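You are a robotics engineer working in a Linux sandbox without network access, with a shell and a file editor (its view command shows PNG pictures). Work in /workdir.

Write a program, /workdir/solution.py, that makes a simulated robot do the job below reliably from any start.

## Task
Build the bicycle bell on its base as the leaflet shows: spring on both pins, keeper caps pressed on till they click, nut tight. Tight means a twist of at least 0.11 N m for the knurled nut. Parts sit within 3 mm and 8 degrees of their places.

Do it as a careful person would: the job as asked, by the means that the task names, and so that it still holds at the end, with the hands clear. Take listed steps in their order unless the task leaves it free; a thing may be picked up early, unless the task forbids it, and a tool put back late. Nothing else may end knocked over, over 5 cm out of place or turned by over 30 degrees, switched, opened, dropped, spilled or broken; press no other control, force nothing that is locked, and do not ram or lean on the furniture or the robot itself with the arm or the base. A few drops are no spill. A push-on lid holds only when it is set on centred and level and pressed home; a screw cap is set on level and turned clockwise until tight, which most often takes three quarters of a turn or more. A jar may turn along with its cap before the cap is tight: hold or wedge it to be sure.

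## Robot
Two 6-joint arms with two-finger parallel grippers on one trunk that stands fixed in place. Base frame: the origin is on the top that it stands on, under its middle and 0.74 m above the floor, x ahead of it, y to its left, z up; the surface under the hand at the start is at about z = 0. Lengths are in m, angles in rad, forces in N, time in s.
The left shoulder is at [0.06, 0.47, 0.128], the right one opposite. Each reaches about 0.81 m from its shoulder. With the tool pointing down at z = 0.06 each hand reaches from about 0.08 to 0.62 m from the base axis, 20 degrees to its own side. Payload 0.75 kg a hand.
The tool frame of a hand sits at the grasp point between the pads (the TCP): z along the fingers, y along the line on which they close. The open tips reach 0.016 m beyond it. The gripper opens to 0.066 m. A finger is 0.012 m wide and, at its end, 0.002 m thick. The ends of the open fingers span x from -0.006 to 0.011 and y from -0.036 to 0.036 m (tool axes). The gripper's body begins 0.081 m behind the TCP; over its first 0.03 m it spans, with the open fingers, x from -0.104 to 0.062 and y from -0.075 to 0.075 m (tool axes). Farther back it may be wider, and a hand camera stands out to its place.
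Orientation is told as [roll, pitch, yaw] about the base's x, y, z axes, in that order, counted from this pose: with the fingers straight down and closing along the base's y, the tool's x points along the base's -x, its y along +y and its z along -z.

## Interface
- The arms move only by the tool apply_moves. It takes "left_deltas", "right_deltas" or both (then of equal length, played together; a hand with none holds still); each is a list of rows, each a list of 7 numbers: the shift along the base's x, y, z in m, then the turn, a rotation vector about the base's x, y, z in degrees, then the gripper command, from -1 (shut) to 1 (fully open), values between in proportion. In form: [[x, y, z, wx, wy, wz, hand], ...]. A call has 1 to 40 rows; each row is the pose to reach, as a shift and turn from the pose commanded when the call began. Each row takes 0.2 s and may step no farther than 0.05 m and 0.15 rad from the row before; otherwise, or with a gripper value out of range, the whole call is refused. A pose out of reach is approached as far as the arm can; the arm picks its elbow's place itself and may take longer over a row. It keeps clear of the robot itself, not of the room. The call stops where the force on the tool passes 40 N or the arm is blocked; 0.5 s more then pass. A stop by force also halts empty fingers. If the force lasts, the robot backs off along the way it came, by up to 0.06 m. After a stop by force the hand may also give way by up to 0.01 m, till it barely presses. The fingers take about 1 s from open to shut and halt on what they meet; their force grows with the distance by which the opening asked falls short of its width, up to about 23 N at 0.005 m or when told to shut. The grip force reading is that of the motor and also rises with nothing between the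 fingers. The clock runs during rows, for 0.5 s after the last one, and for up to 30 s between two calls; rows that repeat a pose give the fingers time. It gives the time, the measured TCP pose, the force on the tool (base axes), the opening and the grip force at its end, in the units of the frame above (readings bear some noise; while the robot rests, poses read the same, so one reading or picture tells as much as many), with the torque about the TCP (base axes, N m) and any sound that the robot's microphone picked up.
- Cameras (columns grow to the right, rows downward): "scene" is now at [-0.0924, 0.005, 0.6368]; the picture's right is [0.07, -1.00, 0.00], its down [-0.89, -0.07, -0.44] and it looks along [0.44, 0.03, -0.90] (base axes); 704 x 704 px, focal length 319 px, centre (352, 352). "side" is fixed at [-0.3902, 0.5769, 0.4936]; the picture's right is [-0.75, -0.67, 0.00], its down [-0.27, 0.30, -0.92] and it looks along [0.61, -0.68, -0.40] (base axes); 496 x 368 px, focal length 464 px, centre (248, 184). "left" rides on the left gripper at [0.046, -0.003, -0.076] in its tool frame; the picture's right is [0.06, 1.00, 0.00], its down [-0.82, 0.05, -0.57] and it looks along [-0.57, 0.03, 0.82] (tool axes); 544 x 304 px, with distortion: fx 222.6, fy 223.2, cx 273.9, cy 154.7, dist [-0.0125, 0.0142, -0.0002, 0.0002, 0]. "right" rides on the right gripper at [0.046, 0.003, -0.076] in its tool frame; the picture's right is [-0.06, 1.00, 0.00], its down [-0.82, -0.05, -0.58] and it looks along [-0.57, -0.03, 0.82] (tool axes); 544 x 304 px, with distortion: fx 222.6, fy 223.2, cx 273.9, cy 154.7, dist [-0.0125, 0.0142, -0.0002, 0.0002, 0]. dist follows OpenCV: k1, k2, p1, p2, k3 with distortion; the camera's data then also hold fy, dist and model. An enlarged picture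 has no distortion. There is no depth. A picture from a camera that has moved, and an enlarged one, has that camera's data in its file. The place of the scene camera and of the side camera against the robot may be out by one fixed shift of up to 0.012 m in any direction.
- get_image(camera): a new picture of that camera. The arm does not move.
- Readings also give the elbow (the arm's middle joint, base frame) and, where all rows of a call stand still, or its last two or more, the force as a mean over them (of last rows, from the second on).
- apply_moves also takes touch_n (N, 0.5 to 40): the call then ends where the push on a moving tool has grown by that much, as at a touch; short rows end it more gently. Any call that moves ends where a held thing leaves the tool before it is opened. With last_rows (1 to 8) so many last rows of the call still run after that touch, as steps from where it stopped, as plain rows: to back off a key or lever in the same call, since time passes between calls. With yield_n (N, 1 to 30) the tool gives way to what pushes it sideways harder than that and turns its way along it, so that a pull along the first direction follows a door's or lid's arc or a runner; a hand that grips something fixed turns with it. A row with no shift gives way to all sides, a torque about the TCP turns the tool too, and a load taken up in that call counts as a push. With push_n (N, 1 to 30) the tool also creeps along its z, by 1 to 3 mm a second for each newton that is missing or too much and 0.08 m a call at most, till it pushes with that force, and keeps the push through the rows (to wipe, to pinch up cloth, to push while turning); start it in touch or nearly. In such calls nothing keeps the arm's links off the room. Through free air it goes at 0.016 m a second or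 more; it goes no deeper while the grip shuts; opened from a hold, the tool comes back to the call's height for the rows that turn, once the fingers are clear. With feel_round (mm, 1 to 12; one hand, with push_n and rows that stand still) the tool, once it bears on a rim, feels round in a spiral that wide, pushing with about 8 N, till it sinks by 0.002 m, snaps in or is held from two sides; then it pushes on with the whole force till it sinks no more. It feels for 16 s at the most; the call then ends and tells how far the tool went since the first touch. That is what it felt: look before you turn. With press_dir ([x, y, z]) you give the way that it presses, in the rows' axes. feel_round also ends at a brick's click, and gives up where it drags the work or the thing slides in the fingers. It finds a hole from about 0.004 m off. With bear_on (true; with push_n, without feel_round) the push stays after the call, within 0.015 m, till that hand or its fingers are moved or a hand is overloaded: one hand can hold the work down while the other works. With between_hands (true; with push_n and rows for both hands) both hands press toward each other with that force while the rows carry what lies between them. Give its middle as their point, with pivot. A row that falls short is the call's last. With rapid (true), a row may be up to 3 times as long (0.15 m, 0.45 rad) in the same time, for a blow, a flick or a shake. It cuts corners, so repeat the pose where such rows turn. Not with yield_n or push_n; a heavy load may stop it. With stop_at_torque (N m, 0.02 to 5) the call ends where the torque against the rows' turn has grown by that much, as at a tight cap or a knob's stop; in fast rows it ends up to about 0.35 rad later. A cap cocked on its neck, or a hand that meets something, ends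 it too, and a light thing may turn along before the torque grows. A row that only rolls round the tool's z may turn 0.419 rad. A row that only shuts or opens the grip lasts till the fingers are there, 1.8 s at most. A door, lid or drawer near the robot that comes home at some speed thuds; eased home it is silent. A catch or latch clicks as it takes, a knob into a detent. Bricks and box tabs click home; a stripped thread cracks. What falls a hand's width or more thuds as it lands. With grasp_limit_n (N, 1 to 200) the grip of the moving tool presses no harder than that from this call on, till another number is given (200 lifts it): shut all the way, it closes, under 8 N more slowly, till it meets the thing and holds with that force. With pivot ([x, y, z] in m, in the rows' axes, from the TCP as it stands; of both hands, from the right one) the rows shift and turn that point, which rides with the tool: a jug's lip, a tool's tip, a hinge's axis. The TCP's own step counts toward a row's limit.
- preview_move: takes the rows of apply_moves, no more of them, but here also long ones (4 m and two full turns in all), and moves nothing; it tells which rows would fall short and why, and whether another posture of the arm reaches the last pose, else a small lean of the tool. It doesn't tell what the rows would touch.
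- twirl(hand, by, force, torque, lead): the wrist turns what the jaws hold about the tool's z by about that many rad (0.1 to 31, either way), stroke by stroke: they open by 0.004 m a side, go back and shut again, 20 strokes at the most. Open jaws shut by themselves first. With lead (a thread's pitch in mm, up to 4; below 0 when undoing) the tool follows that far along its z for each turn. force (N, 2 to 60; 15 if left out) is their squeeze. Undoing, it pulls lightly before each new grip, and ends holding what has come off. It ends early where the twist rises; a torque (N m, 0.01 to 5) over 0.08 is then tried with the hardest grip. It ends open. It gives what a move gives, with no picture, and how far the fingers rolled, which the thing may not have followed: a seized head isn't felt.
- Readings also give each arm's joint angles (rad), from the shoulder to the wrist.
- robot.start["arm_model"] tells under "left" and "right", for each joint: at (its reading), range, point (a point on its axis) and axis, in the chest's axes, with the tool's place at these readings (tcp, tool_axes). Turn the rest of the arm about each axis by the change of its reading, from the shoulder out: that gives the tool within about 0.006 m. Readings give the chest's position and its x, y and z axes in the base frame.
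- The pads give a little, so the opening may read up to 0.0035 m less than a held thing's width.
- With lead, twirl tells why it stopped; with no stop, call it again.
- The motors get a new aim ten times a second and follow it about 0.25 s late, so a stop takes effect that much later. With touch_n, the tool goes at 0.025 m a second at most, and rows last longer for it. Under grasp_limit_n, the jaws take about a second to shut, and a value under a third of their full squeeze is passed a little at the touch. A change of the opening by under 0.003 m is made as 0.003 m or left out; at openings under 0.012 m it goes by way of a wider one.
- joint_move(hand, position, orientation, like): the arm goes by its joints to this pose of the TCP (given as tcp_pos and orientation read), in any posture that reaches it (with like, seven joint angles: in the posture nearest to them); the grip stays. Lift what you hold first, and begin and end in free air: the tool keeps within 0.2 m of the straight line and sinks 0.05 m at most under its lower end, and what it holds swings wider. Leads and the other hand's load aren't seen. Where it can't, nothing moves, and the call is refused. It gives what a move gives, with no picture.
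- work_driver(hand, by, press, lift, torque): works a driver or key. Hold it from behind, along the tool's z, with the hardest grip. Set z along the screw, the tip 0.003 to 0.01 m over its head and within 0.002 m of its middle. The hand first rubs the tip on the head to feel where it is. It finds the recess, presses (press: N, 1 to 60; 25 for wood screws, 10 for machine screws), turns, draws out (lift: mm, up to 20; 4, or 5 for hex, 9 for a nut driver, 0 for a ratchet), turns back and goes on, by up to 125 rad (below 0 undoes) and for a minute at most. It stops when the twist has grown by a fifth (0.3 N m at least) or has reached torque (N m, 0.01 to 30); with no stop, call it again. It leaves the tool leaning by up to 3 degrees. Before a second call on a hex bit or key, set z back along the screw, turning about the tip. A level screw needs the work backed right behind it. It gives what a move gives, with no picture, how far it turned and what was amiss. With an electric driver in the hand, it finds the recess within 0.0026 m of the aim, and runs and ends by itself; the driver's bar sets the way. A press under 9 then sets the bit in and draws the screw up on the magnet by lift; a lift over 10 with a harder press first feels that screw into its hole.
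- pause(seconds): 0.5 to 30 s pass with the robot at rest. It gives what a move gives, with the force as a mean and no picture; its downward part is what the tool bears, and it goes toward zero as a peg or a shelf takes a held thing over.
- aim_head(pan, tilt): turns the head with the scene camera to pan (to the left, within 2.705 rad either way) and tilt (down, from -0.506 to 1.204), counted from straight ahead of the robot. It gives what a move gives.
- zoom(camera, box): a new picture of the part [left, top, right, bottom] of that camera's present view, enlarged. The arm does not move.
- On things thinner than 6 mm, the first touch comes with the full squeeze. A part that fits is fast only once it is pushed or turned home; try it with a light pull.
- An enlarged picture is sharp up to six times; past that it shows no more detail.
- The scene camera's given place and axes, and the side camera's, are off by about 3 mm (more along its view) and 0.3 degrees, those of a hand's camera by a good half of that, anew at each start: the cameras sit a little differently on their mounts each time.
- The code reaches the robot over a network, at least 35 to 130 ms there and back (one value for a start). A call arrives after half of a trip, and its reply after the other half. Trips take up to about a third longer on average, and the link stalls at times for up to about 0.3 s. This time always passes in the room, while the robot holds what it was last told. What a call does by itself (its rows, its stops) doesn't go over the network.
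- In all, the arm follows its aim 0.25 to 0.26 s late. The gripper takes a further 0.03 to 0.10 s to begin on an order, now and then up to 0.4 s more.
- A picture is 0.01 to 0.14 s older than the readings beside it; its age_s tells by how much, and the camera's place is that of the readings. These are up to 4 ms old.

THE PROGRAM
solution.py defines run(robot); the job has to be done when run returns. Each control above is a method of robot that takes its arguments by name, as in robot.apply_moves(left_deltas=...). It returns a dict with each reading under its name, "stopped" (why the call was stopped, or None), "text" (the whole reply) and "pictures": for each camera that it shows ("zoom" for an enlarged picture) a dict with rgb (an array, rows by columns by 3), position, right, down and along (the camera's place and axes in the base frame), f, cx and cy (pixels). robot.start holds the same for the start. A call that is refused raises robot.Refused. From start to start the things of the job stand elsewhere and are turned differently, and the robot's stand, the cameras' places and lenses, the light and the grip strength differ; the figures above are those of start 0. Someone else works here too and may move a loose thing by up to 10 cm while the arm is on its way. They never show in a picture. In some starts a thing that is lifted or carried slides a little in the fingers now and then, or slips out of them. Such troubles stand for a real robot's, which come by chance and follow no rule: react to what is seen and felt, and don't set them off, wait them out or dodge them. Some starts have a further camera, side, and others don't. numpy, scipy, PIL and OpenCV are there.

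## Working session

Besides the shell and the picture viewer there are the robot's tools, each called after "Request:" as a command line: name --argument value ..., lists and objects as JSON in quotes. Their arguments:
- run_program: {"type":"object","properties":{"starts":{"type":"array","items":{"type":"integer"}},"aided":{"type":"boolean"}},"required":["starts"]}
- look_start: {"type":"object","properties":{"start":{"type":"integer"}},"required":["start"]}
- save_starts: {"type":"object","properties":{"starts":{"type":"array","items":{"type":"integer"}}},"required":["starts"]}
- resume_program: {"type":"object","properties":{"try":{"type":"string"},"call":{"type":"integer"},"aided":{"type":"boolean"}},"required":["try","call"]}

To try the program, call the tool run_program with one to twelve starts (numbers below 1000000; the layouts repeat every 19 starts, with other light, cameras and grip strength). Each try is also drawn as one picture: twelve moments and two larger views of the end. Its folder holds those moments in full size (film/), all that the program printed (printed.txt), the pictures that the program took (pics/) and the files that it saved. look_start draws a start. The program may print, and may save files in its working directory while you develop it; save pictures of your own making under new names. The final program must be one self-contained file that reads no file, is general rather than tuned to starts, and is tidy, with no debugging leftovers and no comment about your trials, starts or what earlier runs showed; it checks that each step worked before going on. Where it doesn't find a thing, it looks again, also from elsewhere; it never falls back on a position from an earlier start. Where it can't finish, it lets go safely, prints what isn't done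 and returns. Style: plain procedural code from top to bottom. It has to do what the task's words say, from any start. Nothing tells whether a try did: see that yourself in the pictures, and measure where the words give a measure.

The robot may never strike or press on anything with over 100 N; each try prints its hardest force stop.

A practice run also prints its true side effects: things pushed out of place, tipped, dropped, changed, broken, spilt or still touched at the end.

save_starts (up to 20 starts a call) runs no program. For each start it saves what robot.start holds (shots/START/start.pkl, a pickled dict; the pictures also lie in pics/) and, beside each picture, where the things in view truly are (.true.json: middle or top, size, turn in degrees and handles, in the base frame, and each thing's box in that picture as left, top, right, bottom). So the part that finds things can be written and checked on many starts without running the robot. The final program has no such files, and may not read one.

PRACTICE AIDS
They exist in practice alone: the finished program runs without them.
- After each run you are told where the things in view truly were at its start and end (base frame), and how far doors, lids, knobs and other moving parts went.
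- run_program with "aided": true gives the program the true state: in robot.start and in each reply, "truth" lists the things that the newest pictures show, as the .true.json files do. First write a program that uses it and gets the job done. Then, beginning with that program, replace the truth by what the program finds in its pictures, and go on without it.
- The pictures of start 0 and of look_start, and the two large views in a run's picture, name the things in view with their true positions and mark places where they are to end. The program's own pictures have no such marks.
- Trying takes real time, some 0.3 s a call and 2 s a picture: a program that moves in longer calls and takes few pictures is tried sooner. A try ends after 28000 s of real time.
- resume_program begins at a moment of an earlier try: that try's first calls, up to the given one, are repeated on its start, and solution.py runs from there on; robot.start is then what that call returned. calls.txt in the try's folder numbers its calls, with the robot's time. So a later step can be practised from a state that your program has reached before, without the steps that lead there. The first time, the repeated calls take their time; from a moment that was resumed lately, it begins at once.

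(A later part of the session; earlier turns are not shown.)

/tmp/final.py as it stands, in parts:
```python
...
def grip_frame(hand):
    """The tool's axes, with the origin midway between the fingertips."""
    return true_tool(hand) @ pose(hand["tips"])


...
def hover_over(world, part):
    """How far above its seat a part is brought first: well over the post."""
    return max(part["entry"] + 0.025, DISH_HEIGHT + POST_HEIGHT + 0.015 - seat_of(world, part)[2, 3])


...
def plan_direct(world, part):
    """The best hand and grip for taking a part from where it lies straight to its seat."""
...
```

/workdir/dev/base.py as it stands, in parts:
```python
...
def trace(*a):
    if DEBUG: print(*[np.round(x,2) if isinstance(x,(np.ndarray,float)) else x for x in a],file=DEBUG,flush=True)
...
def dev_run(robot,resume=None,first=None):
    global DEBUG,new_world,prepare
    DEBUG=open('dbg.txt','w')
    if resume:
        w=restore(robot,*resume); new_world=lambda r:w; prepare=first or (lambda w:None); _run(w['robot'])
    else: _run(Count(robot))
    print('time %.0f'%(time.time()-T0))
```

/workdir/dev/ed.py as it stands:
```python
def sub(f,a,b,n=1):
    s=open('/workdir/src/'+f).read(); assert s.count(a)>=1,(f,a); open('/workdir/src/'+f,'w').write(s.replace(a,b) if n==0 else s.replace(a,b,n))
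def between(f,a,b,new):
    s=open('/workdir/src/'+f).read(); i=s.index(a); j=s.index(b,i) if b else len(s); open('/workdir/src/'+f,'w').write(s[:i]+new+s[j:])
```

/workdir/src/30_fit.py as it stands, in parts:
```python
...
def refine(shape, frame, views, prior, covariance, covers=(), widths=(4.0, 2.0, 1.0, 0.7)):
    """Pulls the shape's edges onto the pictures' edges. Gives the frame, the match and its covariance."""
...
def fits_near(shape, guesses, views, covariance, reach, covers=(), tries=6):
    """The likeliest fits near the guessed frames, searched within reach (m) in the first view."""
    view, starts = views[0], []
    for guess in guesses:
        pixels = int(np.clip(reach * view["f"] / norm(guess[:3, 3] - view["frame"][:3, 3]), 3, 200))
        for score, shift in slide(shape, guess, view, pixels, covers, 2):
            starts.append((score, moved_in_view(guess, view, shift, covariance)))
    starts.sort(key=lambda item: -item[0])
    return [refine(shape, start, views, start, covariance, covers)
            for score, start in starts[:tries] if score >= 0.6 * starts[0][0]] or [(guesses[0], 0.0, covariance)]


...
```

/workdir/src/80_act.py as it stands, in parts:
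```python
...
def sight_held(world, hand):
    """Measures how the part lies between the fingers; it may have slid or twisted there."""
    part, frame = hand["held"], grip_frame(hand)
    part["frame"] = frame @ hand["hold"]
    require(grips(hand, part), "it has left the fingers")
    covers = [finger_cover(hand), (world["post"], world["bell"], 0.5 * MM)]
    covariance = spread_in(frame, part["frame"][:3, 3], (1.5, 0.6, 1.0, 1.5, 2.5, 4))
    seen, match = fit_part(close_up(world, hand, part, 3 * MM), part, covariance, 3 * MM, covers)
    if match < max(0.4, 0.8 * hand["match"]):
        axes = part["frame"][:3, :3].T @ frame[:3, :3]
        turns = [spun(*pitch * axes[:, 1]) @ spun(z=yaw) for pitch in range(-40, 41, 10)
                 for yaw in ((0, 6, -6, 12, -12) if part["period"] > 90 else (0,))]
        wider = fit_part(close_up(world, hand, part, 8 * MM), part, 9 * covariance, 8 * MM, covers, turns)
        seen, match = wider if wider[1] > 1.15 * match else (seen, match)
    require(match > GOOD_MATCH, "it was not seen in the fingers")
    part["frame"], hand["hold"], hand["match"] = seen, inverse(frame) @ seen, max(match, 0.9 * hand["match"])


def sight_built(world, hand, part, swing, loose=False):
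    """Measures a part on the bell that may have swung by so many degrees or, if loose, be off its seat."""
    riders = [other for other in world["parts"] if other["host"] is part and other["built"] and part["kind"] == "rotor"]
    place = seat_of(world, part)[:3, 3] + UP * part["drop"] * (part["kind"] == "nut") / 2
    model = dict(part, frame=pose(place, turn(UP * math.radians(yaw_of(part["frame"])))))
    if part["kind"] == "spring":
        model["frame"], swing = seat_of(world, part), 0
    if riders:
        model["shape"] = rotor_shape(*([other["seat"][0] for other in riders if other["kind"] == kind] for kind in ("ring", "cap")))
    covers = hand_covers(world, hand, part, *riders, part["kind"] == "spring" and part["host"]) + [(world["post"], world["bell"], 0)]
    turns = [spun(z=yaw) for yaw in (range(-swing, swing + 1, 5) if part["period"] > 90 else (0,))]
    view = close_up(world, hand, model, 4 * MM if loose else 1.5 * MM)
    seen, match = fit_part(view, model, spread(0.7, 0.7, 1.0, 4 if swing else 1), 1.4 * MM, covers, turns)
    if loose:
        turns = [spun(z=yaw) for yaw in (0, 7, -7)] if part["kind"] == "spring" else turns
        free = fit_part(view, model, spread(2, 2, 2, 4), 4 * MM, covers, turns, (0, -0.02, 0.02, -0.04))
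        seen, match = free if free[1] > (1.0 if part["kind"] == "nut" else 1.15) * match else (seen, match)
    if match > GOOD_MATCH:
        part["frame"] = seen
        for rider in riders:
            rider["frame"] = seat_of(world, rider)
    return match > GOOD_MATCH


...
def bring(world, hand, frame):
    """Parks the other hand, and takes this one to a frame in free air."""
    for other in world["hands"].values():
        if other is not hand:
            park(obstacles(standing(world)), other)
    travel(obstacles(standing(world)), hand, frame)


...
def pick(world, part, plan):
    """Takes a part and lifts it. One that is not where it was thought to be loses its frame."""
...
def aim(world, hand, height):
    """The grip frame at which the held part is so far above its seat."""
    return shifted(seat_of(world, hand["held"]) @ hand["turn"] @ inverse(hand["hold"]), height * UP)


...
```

View /tmp/m.png

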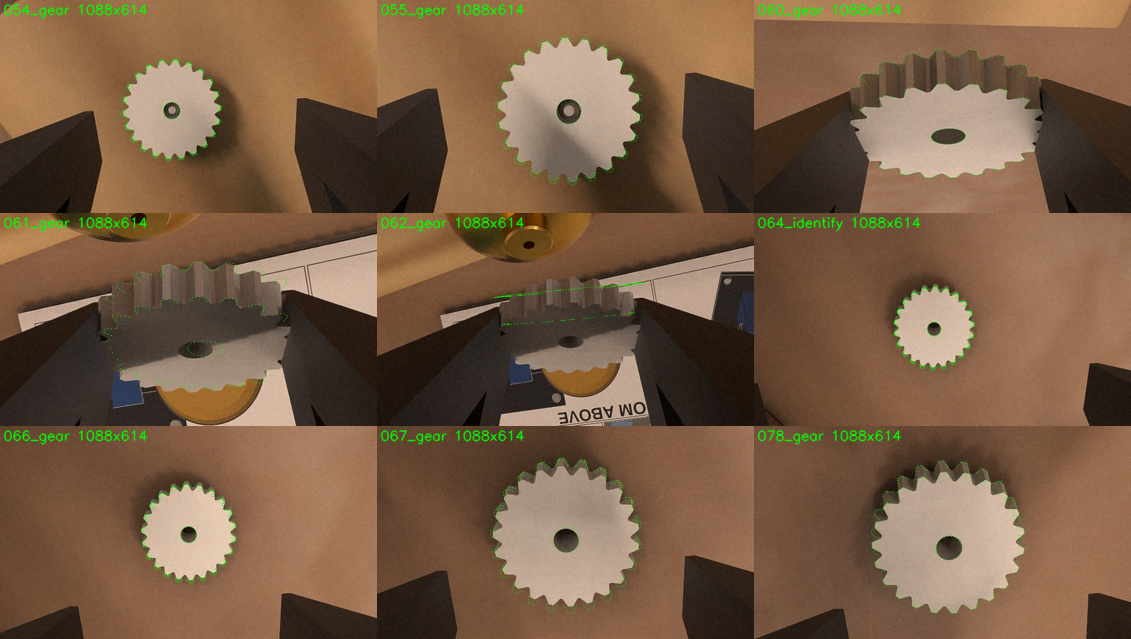

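```bash
cd /workdir; python - <<'E'
exec(open('dev/ed.py').read())
sub('30_fit.py','''    return [refine(shape, start, views, start, covariance, covers)
            for score, start in starts[:tries] if score >= 0.6 * starts[0][0]] or [(guesses[0], 0.0, covariance)]
''','''    starts = [start for score, start in starts[:tries] if score >= 0.6 * starts[0][0]] + guesses[:1]
    return [refine(shape, start, views, start, covariance, covers) for start in starts]
''')
sub('30_fit.py','searched within reach (m) in the first view."""','searched within reach (m) in the first view.\n\n    The first guess is also tried where it stands."""')
sub('80_act.py','for pitch in range(-40, 41, 10)\n','for pitch in sorted(range(-40, 41, 10), key=abs)\n')
sub('80_act.py','for yaw in (range(-swing, swing + 1, 5) if','for yaw in (sorted(range(-swing, swing + 1, 5), key=abs) if')
E
for s in 9 1 5; do grep "checkpoint.*spring" runs/025_start$s/dbg.txt | head -1; done
cat > solution.py <<'E'
exec(open('/workdir/dev/base.py').read())
def first(w):
    p=w['parts'][1]; p['squeeze']=SQ; cost,plan=plan_direct(w,p); hand=plan['hand']; pick(w,p,plan); hand['turn']=plan['seat_turn']; home=grip_frame(hand)
    try:
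        for i in range(8):
            bring(w,hand,aim(w,hand,hover_over(w,p)+5*MM) if i%2==0 else home); sight_held(w,hand)
            trace('HOLD',i,hand['opening']*1e3,hand['reply'][hand['name']+'_gripper_force'],hand['hold'][:3,3]*1e3)
    except Mishap as m: trace('MISHAP',m)
    w['parts']=[]
SQ=200
def run(robot): dev_run(robot,resume=('025_start9',CK),first=first)
E
ck=$(grep "checkpoint.*spring" runs/025_start9/dbg.txt | head -1 | awk '{print $3}'); sed -i "s/CK/$ck/" solution.py; echo $ck
```

```text
#### checkpoint 114 spring t=122
#### checkpoint 118 spring t=136
#### checkpoint 113 spring t=123
114
```

```bash
cd /workdir; cat solution.py; wc -l src/*.py
```

```text
exec(open('/workdir/dev/base.py').read())
def first(w):
    p=w['parts'][1]; p['squeeze']=SQ; cost,plan=plan_direct(w,p); hand=plan['hand']; pick(w,p,plan); hand['turn']=plan['seat_turn']; home=grip_frame(hand)
    try:
        for i in range(8):
            bring(w,hand,aim(w,hand,hover_over(w,p)+5*MM) if i%2==0 else home); sight_held(w,hand)
            trace('HOLD',i,hand['opening']*1e3,hand['reply'][hand['name']+'_gripper_force'],hand['hold'][:3,3]*1e3)
    except Mishap as m: trace('MISHAP',m)
    w['parts']=[]
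SQ=200
def run(robot): dev_run(robot,resume=('025_start9',114),first=first)
    20 src/00_head.py
   229 src/10_geom.py
   247 src/20_shapes.py
   179 src/30_fit.py
   241 src/40_arm.py
   119 src/50_clear.py
   258 src/60_see.py
   238 src/70_plan.py
   460 src/80_act.py
   237 src/90_run.py
  2228 total
```

```bash
cd /workdir; cat src/00_head.py src/10_geom.py src/20_shapes.py
```

```text
import itertools
import math

import cv2
import numpy as np
from scipy.spatial import ConvexHull
from scipy.spatial.transform import Rotation

MM = 0.001



class Mishap(Exception):
    """A step did not work."""


def require(condition, complaint):
    if not condition:
        raise Mishap(complaint)

# ---------------------------------------------------------------- poses

def turn(vector):
    """Rotation matrix of a rotation vector."""
    return cv2.Rodrigues(np.asarray(vector, float))[0]


def turn_of(matrix):
    """Rotation vector of a rotation matrix."""
    return Rotation.from_matrix(matrix[:3, :3]).as_rotvec()


def pose(position=(0, 0, 0), rotation=None):
    result = np.eye(4)
    result[:3, 3] = position
    if rotation is not None:
        result[:3, :3] = rotation
    return result


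def spun(x=0.0, y=0.0, z=0.0):
    """Pose that only turns, by a rotation vector in degrees."""
    return pose(rotation=turn(np.radians([x, y, z])))


def inverse(frame):
    return pose(-frame[:3, :3].T @ frame[:3, 3], frame[:3, :3].T)


def carry(frame, points):
    return np.asarray(points) @ frame[:3, :3].T + frame[:3, 3]


def shifted(frame, shift):
    return pose(frame[:3, 3] + shift, frame[:3, :3])


def nudged(frame, step):
    """The frame shifted and turned about its own origin, in the outer axes."""
    return pose(frame[:3, 3] + step[:3], turn(step[3:]) @ frame[:3, :3])


def gap(start, end):
    """The step with which nudged() takes start to end."""
    return np.r_[end[:3, 3] - start[:3, 3], turn_of(end[:3, :3] @ start[:3, :3].T)]


def norm(vector):
    return float(np.linalg.norm(vector))


def unit(vectors):
    return vectors / (np.linalg.norm(vectors, axis=-1, keepdims=True) + 1e-12)


def lean_of(frame):
    """Angle in degrees between the frame's z and straight up."""
    return math.degrees(math.acos(np.clip(frame[2, 2], -1, 1)))


def yaw_of(frame):
    return math.degrees(math.atan2(frame[1, 0] - frame[0, 1], frame[0, 0] + frame[1, 1]))


def wrapped(angle, period=360.0):
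    return (angle + period / 2) % period - period / 2


# ---------------------------------------------------------------- shapes
# A shape holds points on its sharp edges (with tangents), cones and smooth hulls whose
# outlines depend on the view, and convex solids for hiding and collision. Sizes are given in mm.

def new_shape(step=0.6):
    return dict(step=step, points=[], tangents=[], probes=[], cones=[], hulls=[], solids=[])


def add_edge(shape, points, tangents, probes):
    shape["points"].append(points * MM)
    shape["tangents"].append(unit(tangents))
    shape["probes"].append(probes * MM)


def add_solid(shape, corners):
    corners = np.asarray(corners, float) * MM
    hull, middle = ConvexHull(corners), corners.mean(0)
    radius = np.linalg.norm(corners - middle, axis=1).max()
    spacing = np.clip(radius / 10, 1.2 * MM, 10 * MM)
    skin = np.concatenate([np.linspace(corners[a], corners[b], int(norm(corners[a] - corners[b]) / spacing) + 2)
                           for face in hull.simplices for a, b in zip(face, np.roll(face, 1))])
    skin = skin[np.unique(np.round(skin / spacing), axis=0, return_index=True)[1]]
    shape["solids"].append(dict(planes=np.unique(hull.equations.round(7), axis=0), corners=corners, skin=skin,
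                                middle=middle, radius=radius))


def round_points(x, y, radius, z, count, start=0.0, end=360.0):
    angles = np.radians(start + (end - start) * (np.arange(count) + 0.5) / count)
    return np.c_[x + radius * np.cos(angles), y + radius * np.sin(angles), np.full(count, z)]


def add_circle(shape, x, y, radius, z, side=0, start=0.0, end=360.0):
    """A round edge; side is +1 for an upper edge, -1 for a lower one and 0 for a bore's mouth."""
    count = max(12, int(math.radians(end - start) * round(radius) / shape["step"]))
    points = round_points(x, y, radius, z, count, start, end)
    outward = unit(points - [x, y, z])
    probes = points + 0.2 * (outward - [0, 0, side]) if side else points + [0, 0, 1e3]
    add_edge(shape, points, np.cross([0, 0, 1], outward), probes)


def add_line(shape, start, end, probe=(0, 0, 1e3)):
    start, end = np.asarray(start, float), np.asarray(end, float)
    count = max(1, int(round(norm(end - start)) / shape["step"]))
    points = start + (end - start) * ((np.arange(count) + 0.5) / count)[:, None]
    add_edge(shape, points, np.tile(end - start, (count, 1)), points + probe)


def add_lathe(shape, x, y, profile):
    """A turned body; the profile lists (radius, height) from the bottom up."""
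    for index, (radius, z) in enumerate(profile):
        rises = index + 1 < len(profile) and profile[index + 1][1] > z
        add_circle(shape, x, y, radius, z, -1 if rises else 1)
        if rises:
            upper, top = profile[index + 1]
            shape["cones"].append((np.eye(3), *np.array([x, y, radius, z, upper, top]) * MM))
            add_solid(shape, np.r_[round_points(x, y, radius, z, 16), round_points(x, y, upper, top, 16)])


def add_tube(shape, radius, start, end, z):
    """A cylinder that lies along x."""
    axes = np.array([[0, 1, 0], [0, 0, 1], [1, 0, 0]], float)
    shape["cones"].append((axes, *np.array([0, z, radius, start, radius, end]) * MM))
    add_solid(shape, np.r_[round_points(0, z, radius, start, 12), round_points(0, z, radius, end, 12)] @ axes)


def add_prism(shape, outline, bottom, top, solid=True, posts=True):
    """An upright prism over a counter-clockwise outline."""
    outline = np.asarray(outline, float)
    for here, there in zip(outline, np.roll(outline, -1, 0)):
        outward = 0.2 * unit(np.array([there[1] - here[1], here[0] - there[0]]))
        add_line(shape, [*here, top], [*there, top], [*outward, -0.2])
        add_line(shape, [*here, bottom], [*there, bottom], [*outward, 0.2])
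        if posts:
            add_line(shape, [*here, bottom], [*here, top], [*outward, 0])
    if solid:
        add_solid(shape, [[*corner, z] for corner in outline for z in (bottom, top)])


def add_smooth(shape, profile):
    """A smooth convex turned body, of which only the outline shows."""
    shape["hulls"].append(np.concatenate([round_points(0, 0, r, z, 120) for r, z in profile]) * MM)
    add_solid(shape, np.concatenate([round_points(0, 0, r - 0.2, z, 16) for r, z in profile[::2]]))


def bar(angle, near, far, half, half_far=None):
    """Outline of a bar that points away from the origin at an angle in degrees."""
    half_far = half if half_far is None else half_far
    corners = np.array([[near, -half], [far, -half_far], [far, half_far], [near, half]])
    return corners @ spun(z=angle)[:2, :2].T


def box(left, right, front, back):
    return [[left, front], [right, front], [right, back], [left, back]]


def teeth(count, root, tip, phase, foot=0.33, crest=0.12):
    offsets = np.array([-foot, -crest, crest, foot])
    angles = ((np.arange(count)[:, None] + offsets) * 2 * np.pi / count).ravel() + math.radians(phase)
    return np.tile([root, tip, tip, root], count)[:, None] * np.c_[np.cos(angles), np.sin(angles)]


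def depth_in(solid, points):
    """How deep each point lies in the solid; negative outside."""
    return -(points @ solid["planes"][:, :3].T + solid["planes"][:, 3]).max(1)


def finish(shape):
    """Joins the edge lists and drops the edges that a neighbouring solid makes flush."""
    points, tangents, probes = (np.concatenate(shape[key]) for key in ("points", "tangents", "probes"))
    keep = np.ones(len(points), bool)
    for solid in shape["solids"]:
        keep &= depth_in(solid, probes) < 0
    shape.update(points=points[keep], tangents=tangents[keep], probes=None)
    return shape


def hidden(shape, frame, eye, points, slack=0.0):
    """Which of the points the shape at this frame hides from the eye."""
    local = inverse(frame)
    eye, points = carry(local, eye), carry(local, points)
    rays = unit(eye - points)
    points = points + 0.3 * MM * rays
    result = np.zeros(len(points), bool)
    for solid in shape["solids"]:
        apart = np.linalg.norm(np.cross(solid["middle"] - points, rays), axis=1)
        near = np.flatnonzero((apart < solid["radius"] + slack) & ~result)
        if len(near):
            normals = solid["planes"][:, :3].T
            outside = points[near] @ normals + solid["planes"][:, 3] + 0.04 * MM - slack
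            rates = rays[near] @ normals
            reach = -outside / np.where(np.abs(rates) < 1e-9, 1e-9, rates)
            enters = np.where(rates < -1e-9, reach, 0).max(1).clip(0)
            leaves = np.where(rates >= -1e-9, reach, np.inf).min(1)
            result[near] = enters < leaves
    return result


def outlines(shape, eye):
    """Points and tangents of all edges and outlines for an eye in the shape's own frame."""
    points, tangents = [shape["points"]], [shape["tangents"]]
    for axes, x, y, r0, z0, r1, z1 in shape["cones"]:
        ex, ey, ez = axes @ eye
        cosine = (r0 + (r1 - r0) * (ez - z0) / (z1 - z0)) / max(math.hypot(ex - x, ey - y), 1e-9)
        if abs(cosine) < 0.98:
            count = max(1, int(round((z1 - z0) / MM) / shape["step"]))
            for sign in (-1, 1):
                angle = math.atan2(ey - y, ex - x) + sign * math.acos(cosine)
                c, s = math.cos(angle), math.sin(angle)
                low, high = np.array([[x + r0 * c, y + r0 * s, z0], [x + r1 * c, y + r1 * s, z1]]) @ axes
                points.append(low + (high - low) * ((np.arange(count) + 0.5) / count)[:, None])
                tangents.append(np.tile(unit(high - low), (count, 1)))
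    for cloud in shape["hulls"]:
        along = unit(cloud.mean(0) - eye)
        first = unit(np.cross(along, [0.31, 0.95, 0.02]))
        angles = np.linspace(0, 2 * np.pi, 120, endpoint=False)[:, None]
        ways = np.cos(angles) * first + np.sin(angles) * np.cross(along, first)
        flat = (cloud - eye) / ((cloud - eye) @ along)[:, None]
        points.append(cloud[(flat @ ways.T).argmax(0)])
        tangents.append(np.cross(along, ways))
    return np.concatenate(points), np.concatenate(tangents)

# The bell's frame: origin in the middle of the dish's floor, x toward the stand's blue block.
DISH_HEIGHT = 78 * MM
SHOULDER_HEIGHT, POST_HEIGHT = 33 * MM, 52 * MM
LEVER_PIN, GEAR_PIN, SPRING_PIN = (-23.0, -2.0), (0.0, 20.5), (17.0, -20.0)
PIN_ON_LEVER = (7.2, -15.4)
SPRING_EYE = 16.45


def add_pin(shape, x, y, radius, bottom, top):
    add_lathe(shape, x, y, [(radius, bottom), (radius, top - 1.5), (radius / 2, top)])


def with_bore(shape, radius):
    """Finishes a part with a blind bore in its underside, which tells which way up it lies."""
    bore = new_shape(0.4)
    add_circle(bore, 0, 0, radius, 0)
    add_circle(shape, 0, 0, radius, 0)
    return dict(finish(shape), bore=dict(finish(bore), solids=shape["solids"]))


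def add_post(shape):
    add_lathe(shape, 0, 0, [(4.5, 0), (4.5, 32.3), (4.0, 33)])
    add_lathe(shape, 0, 0, [(2.5, 33), (2.5, 50.7), (1.5, 51.9)])


def post_shape():
    shape = new_shape(0.9)
    add_post(shape)
    return finish(shape)


def add_dish(shape):
    add_lathe(shape, 0, 0, [(37, -3), (37, 0)])
    start, end = 230.0, 545.0
    for radius, z in ((37, 4), (35.5, 4), (35.5, 0)):
        add_circle(shape, 0, 0, radius, z, 0, start, end)
    angles = np.linspace(start, end, 19)
    for first, second in zip(angles, angles[1:]):
        feet = [bar(angle, 0, radius, 0)[1] for angle in (first, second) for radius in (35.95, 37.3)]
        add_solid(shape, [[*foot, z] for foot in feet for z in (-0.5, 4)])
    for angle in (start, end):
        inner, outer = bar(angle, 35.5, 37, 0)[:2]
        add_line(shape, [*inner, 4], [*outer, 4])
        add_line(shape, [*outer, 0], [*outer, 4])
    add_post(shape)
    add_pin(shape, *LEVER_PIN, 2.0, 0, 9.2)
    add_pin(shape, *GEAR_PIN, 2.0, 0, 9.2)
    add_lathe(shape, *SPRING_PIN, [(3.6, 0), (3.6, 2.6)])
    add_pin(shape, *SPRING_PIN, 1.5, 2.6, 8.5)


def dish_shape():
    shape = new_shape(0.9)
    add_dish(shape)
    return finish(shape)


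def stand_shape():
    shape = new_shape(1.5)
    add_dish(shape)
    add_tube(shape, 11, -42, 80, -16)
    add_prism(shape, box(51, 73, -17, 17), -72, -1)
    add_prism(shape, box(23, 101, -44, 44), -78, -72)
    shape["solids"][-1]["flat"] = True
    for x, y in box(30, 94, -37, 37):
        add_lathe(shape, x, y, [(4.3, -72), (4.3, -71.5)])
    return finish(shape)


def lever_shape():
    shape = new_shape(0.6)
    add_lathe(shape, 0, 0, [(6, 0), (6, 8.5)])
    add_circle(shape, 0, 0, 2.2, 8.5)
    for angle, length in ((228.0, 35.2), (295.1, 17.0)):
        outline = bar(angle, 0, length, 3.85)
        add_prism(shape, outline, 0, 2.5, posts=False)
        add_lathe(shape, *outline[1:3].mean(0), [(3.85, 0), (3.85, 2.5)])
    add_pin(shape, *PIN_ON_LEVER, 1.5, 2.5, 8.5)
    add_prism(shape, bar(54.1, 3, 26.8, 0.8, 6.7), 0, 2.5, posts=False)
    add_prism(shape, bar(228.0, 31.7, 48.6, 2.4), 1.0, 16)
    return finish(shape)


def spring_shape():
    shape = new_shape(0.4)
    for x in (-SPRING_EYE, SPRING_EYE):
        add_circle(shape, x, 0, 3.2, 0.4)
        add_circle(shape, x, 0, 2.25, 0.4)
        add_solid(shape, np.r_[round_points(x, 0, 3.2, -0.4, 12), round_points(x, 0, 3.2, 0.4, 12)])
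    add_tube(shape, 3.03, -11, 11, 0)
    return dict(finish(shape), step=1.8)


def gear_shape():
    shape = new_shape(0.5)
    add_prism(shape, teeth(22, 11.43, 13.14, 0, 0.4, 0.13), 4.0, 8.5, solid=False, posts=False)
    add_circle(shape, 0, 0, 2.2, 8.5)
    add_solid(shape, np.r_[round_points(0, 0, 12, 4.3, 22), round_points(0, 0, 12, 8.5, 22)])
    add_solid(shape, np.r_[round_points(0, 0, 5, 0, 12), round_points(0, 0, 5, 4.3, 12)])
    add_circle(shape, 0, 0, 2.2, 0)
    return finish(shape)


def rotor_shape(rings=(), caps=()):
    """The rotor, with rings and caps on the pins at the given x. Its rings are loose, so they only hide things."""
    shape = new_shape(0.6)
    add_solid(shape, np.r_[round_points(0, 0, 7.3, 0, 12), round_points(0, 0, 7.3, 9, 12)])
    add_lathe(shape, 0, 0, [(7, 9), (7, 26)])
    add_circle(shape, 0, 0, 4.8, 26)
    add_prism(shape, bar(0, -21, 21, 4), 10.5, 13.5, posts=False)
    for x in (-21, 21):
        add_lathe(shape, x, 0, [(7.5, 10.5), (7.5, 13.5)])
        if x in rings:
            add_solid(shape, np.r_[round_points(x, 0, 9.6, 13.3, 16), round_points(x, 0, 9.6, 16.5, 16)])
        if x in caps:
            add_lathe(shape, x, 0, [(6, 17.5), (6, 24.5), (5, 25.5)])
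        else:
            add_lathe(shape, x, 0, [(2.7, 16.5 if x in rings else 13.5), (2.7, 17.5)])
            add_pin(shape, x, 0, 2.0, 17.5, 23)
    return finish(shape)


def ring_shape():
    shape = new_shape(0.5)
    add_lathe(shape, 0, 0, [(9, 0.3), (9, 2.7), (8.7, 3)])
    add_circle(shape, 0, 0, 3.5, 3)
    return finish(shape)


def cap_shape():
    shape = new_shape(0.4)
    add_lathe(shape, 0, 0, [(6, 0), (6, 7), (5, 8)])
    return with_bore(shape, 2.2)


def dome_shape():
    shape = new_shape(0.8)
    add_smooth(shape, [(40, 0)] + [(40 * math.cos(a), 3 + 23 * math.sin(a))
                                   for a in np.radians([0, 10, 20, 30, 40, 50, 60, 73])])
    add_lathe(shape, 0, 0, [(12, 25), (12, 34), (11, 35)])
    add_circle(shape, 0, 0, 2.8, 35)
    return finish(shape)


def crown_shape():
    """The top of the seated dome's knob, with the end of the post."""
    shape = new_shape(1.0)
    add_lathe(shape, 0, 0, [(12, 33), (12, 34), (11, 35)])
    shape["points"], shape["tangents"], shape["probes"] = (shape[key][1:] for key in ("points", "tangents", "probes"))
    shape["step"] = 0.25
    add_circle(shape, 0, 0, 2.8, 35)
    add_lathe(shape, 0, 0, [(2.5, 35), (2.5, 40.7), (1.5, 41.9)])
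    return finish(shape)


def nut_shape():
    shape = new_shape(0.5)
    add_lathe(shape, 0, 0, [(8, 0), (8, 9)])
    add_smooth(shape, [(7.3 * math.cos(a), 9 + 4.8 * math.sin(a)) for a in np.radians([0, 15, 30, 45, 60, 75, 88])])
    return with_bore(shape, 2.6)


def finger_corners(opening, side, back):
    """The corners of a finger's cross-section so many mm behind its tip, in the grip frame."""
    inner, outer = opening / MM / 2 + 0.1 * back, opening / MM / 2 + 1.75 + 0.42 * back
    near, far = 4.92 + 0.21 * back, -4.92 - 0.37 * back
    return np.array([[x, side * y, -back] for x, y in ((near, inner), (near, outer), (far, outer), (far, inner))])


def fingers_shape(opening):
    """Both fingers in the grip frame: the tool's axes, with the origin midway between the tips."""
    shape = new_shape(0.7)
    for side in (-1, 1):
        tip, middle = finger_corners(opening, side, 0), finger_corners(opening, side, 26)
        for index in range(4):
            add_line(shape, tip[index], tip[index - 1])
            add_line(shape, tip[index], middle[index])
        add_solid(shape, np.r_[tip, finger_corners(opening, side, 70)])
    return finish(shape)



BOARD_TOP = 14 * MM


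def board_shape(pegs, marks):
    """A board with its pegs (x, y, radius, top) and the four places that stand out on it."""
    shape = new_shape(3.0)
    add_prism(shape, box(-105, 105, -95, 95), 0, BOARD_TOP / MM, posts=False)
    shape["solids"][-1]["flat"] = True
    for x, y, radius, top in pegs:
        add_lathe(shape, x, y, [(radius, BOARD_TOP / MM), (radius, top)])
    shape["marks"] = np.array(marks) * MM
    return finish(shape)


def gear_board_shape():
    rests = [(x, 45, 2.0, 22) for x in range(38, 63, 4)]
    pegs = [(-40, 45, 8.5, 23), (-57, 26, 4.5, 23), (-55, -50, 8, 23), (35, -50, 9, 19), (35, -50, 4, 32)]
    return board_shape(pegs + rests, [(-50, 34), (50, 45), (-55, -50), (35, -50)])


def dome_board_shape():
    pegs = [(-70, -55, 7.5, 23), (-15, -55, 7.5, 23), (35, -55, 5, 20), (80, -55, 5, 20)]
    return board_shape(pegs, [peg[:2] for peg in pegs])


def leaflet_shape():
    """A wedge, with the origin in the middle of its front foot and x pointing into it."""
    shape = new_shape(10)
    add_line(shape, [0, -210, 1], [0, 210, 1])
    add_solid(shape, [[x, y, z] for x, z in ((0, 0), (195, 0), (195, 270), (180, 270)) for y in (-210, 210)])
    return finish(shape)


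def new_part(kind, shape, colour, width, band, floor, entry, period=0.0, **more):
    """A part and its way of being held (all in mm).

    The fingers close on the width around the height band, with their tips no lower than floor.
    Its bore meets the pin at the height entry above its seat. It looks the same after a turn by period,
    which is 0 if it is round. Its seat lies on its host, or else in the dish; rest is its place on a board.
    It is let go at the height drop above its seat, or up to slack higher."""
    corners = np.concatenate([solid["corners"] for solid in shape["solids"]])
    middle = (corners.min(0) + corners.max(0)) / 2
    return {"kind": kind, "name": kind, "shape": shape, "colour": colour, "width": width * MM, "band": band * MM,
            "floor": floor * MM, "entry": entry * MM, "period": period, "corners": corners, "middle": middle,
            "radius": np.linalg.norm(corners - middle, axis=1).max(),
            "host": None, "rest": None, "drop": 0.4 * MM, "slack": 2.5 * MM, "squeeze": 200,
            "frame": None, "sure": False, "built": False, "fast": False, "decoys": [], "failed": [], **more}


def parts_in_order():
    """The parts in the order of the leaflet."""
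    lever = new_part("lever", lever_shape(), "red", 12, 6.3, 3.4, 9.2, 360, seat=(*LEVER_PIN, 0), rest=(0, -40, 45, 23),
                     slack=4 * MM)
    spring = new_part("spring", spring_shape(), "grey", 39.5, 0, -1.8, 5.4, 180, host=lever, rest=(0, 50, 45, 25),
                      drop=2.6 * MM, squeeze=6)
    gear = new_part("gear", gear_shape(), "grey", 25.5, 6.3, 3.6, 9.2, 360 / 22, seat=(*GEAR_PIN, 0), rest=(0, -55, -50, 23),
                    slack=4 * MM)
    rotor = new_part("rotor", rotor_shape(), "blue", 14, 21, 15.5, 52, 180, seat=(0, 0, 0), slack=0.012)
    rings = [new_part("ring", ring_shape(), "grey", 18, 1.5, -1.5, 9.5, name=name + " ring", host=rotor,
                      seat=(x, 0, 13.5), rest=(1, peg, -55, 23)) for name, x, peg in (("first", -21, -70), ("second", 21, -15))]
    caps = [new_part("cap", cap_shape(), "grey", 12, 4.5, 2.0, 5.5, name=name + " cap", host=rotor,
                     seat=(x, 0, 17.5), rest=(1, peg, -55, 20)) for name, x, peg in (("first", -21, 35), ("second", 21, 80))]
    dome = new_part("dome", dome_shape(), "gold", 24, 30.5, 27, 17, seat=(0, 0, 10), slack=6 * MM)
    nut = new_part("nut", nut_shape(), "grey", 16, 5, 1.5, 7, host=dome, seat=(0, 0, 35), drop=4.8 * MM)
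    return [lever, spring, gear, rotor, *rings, *caps, dome, nut]
```

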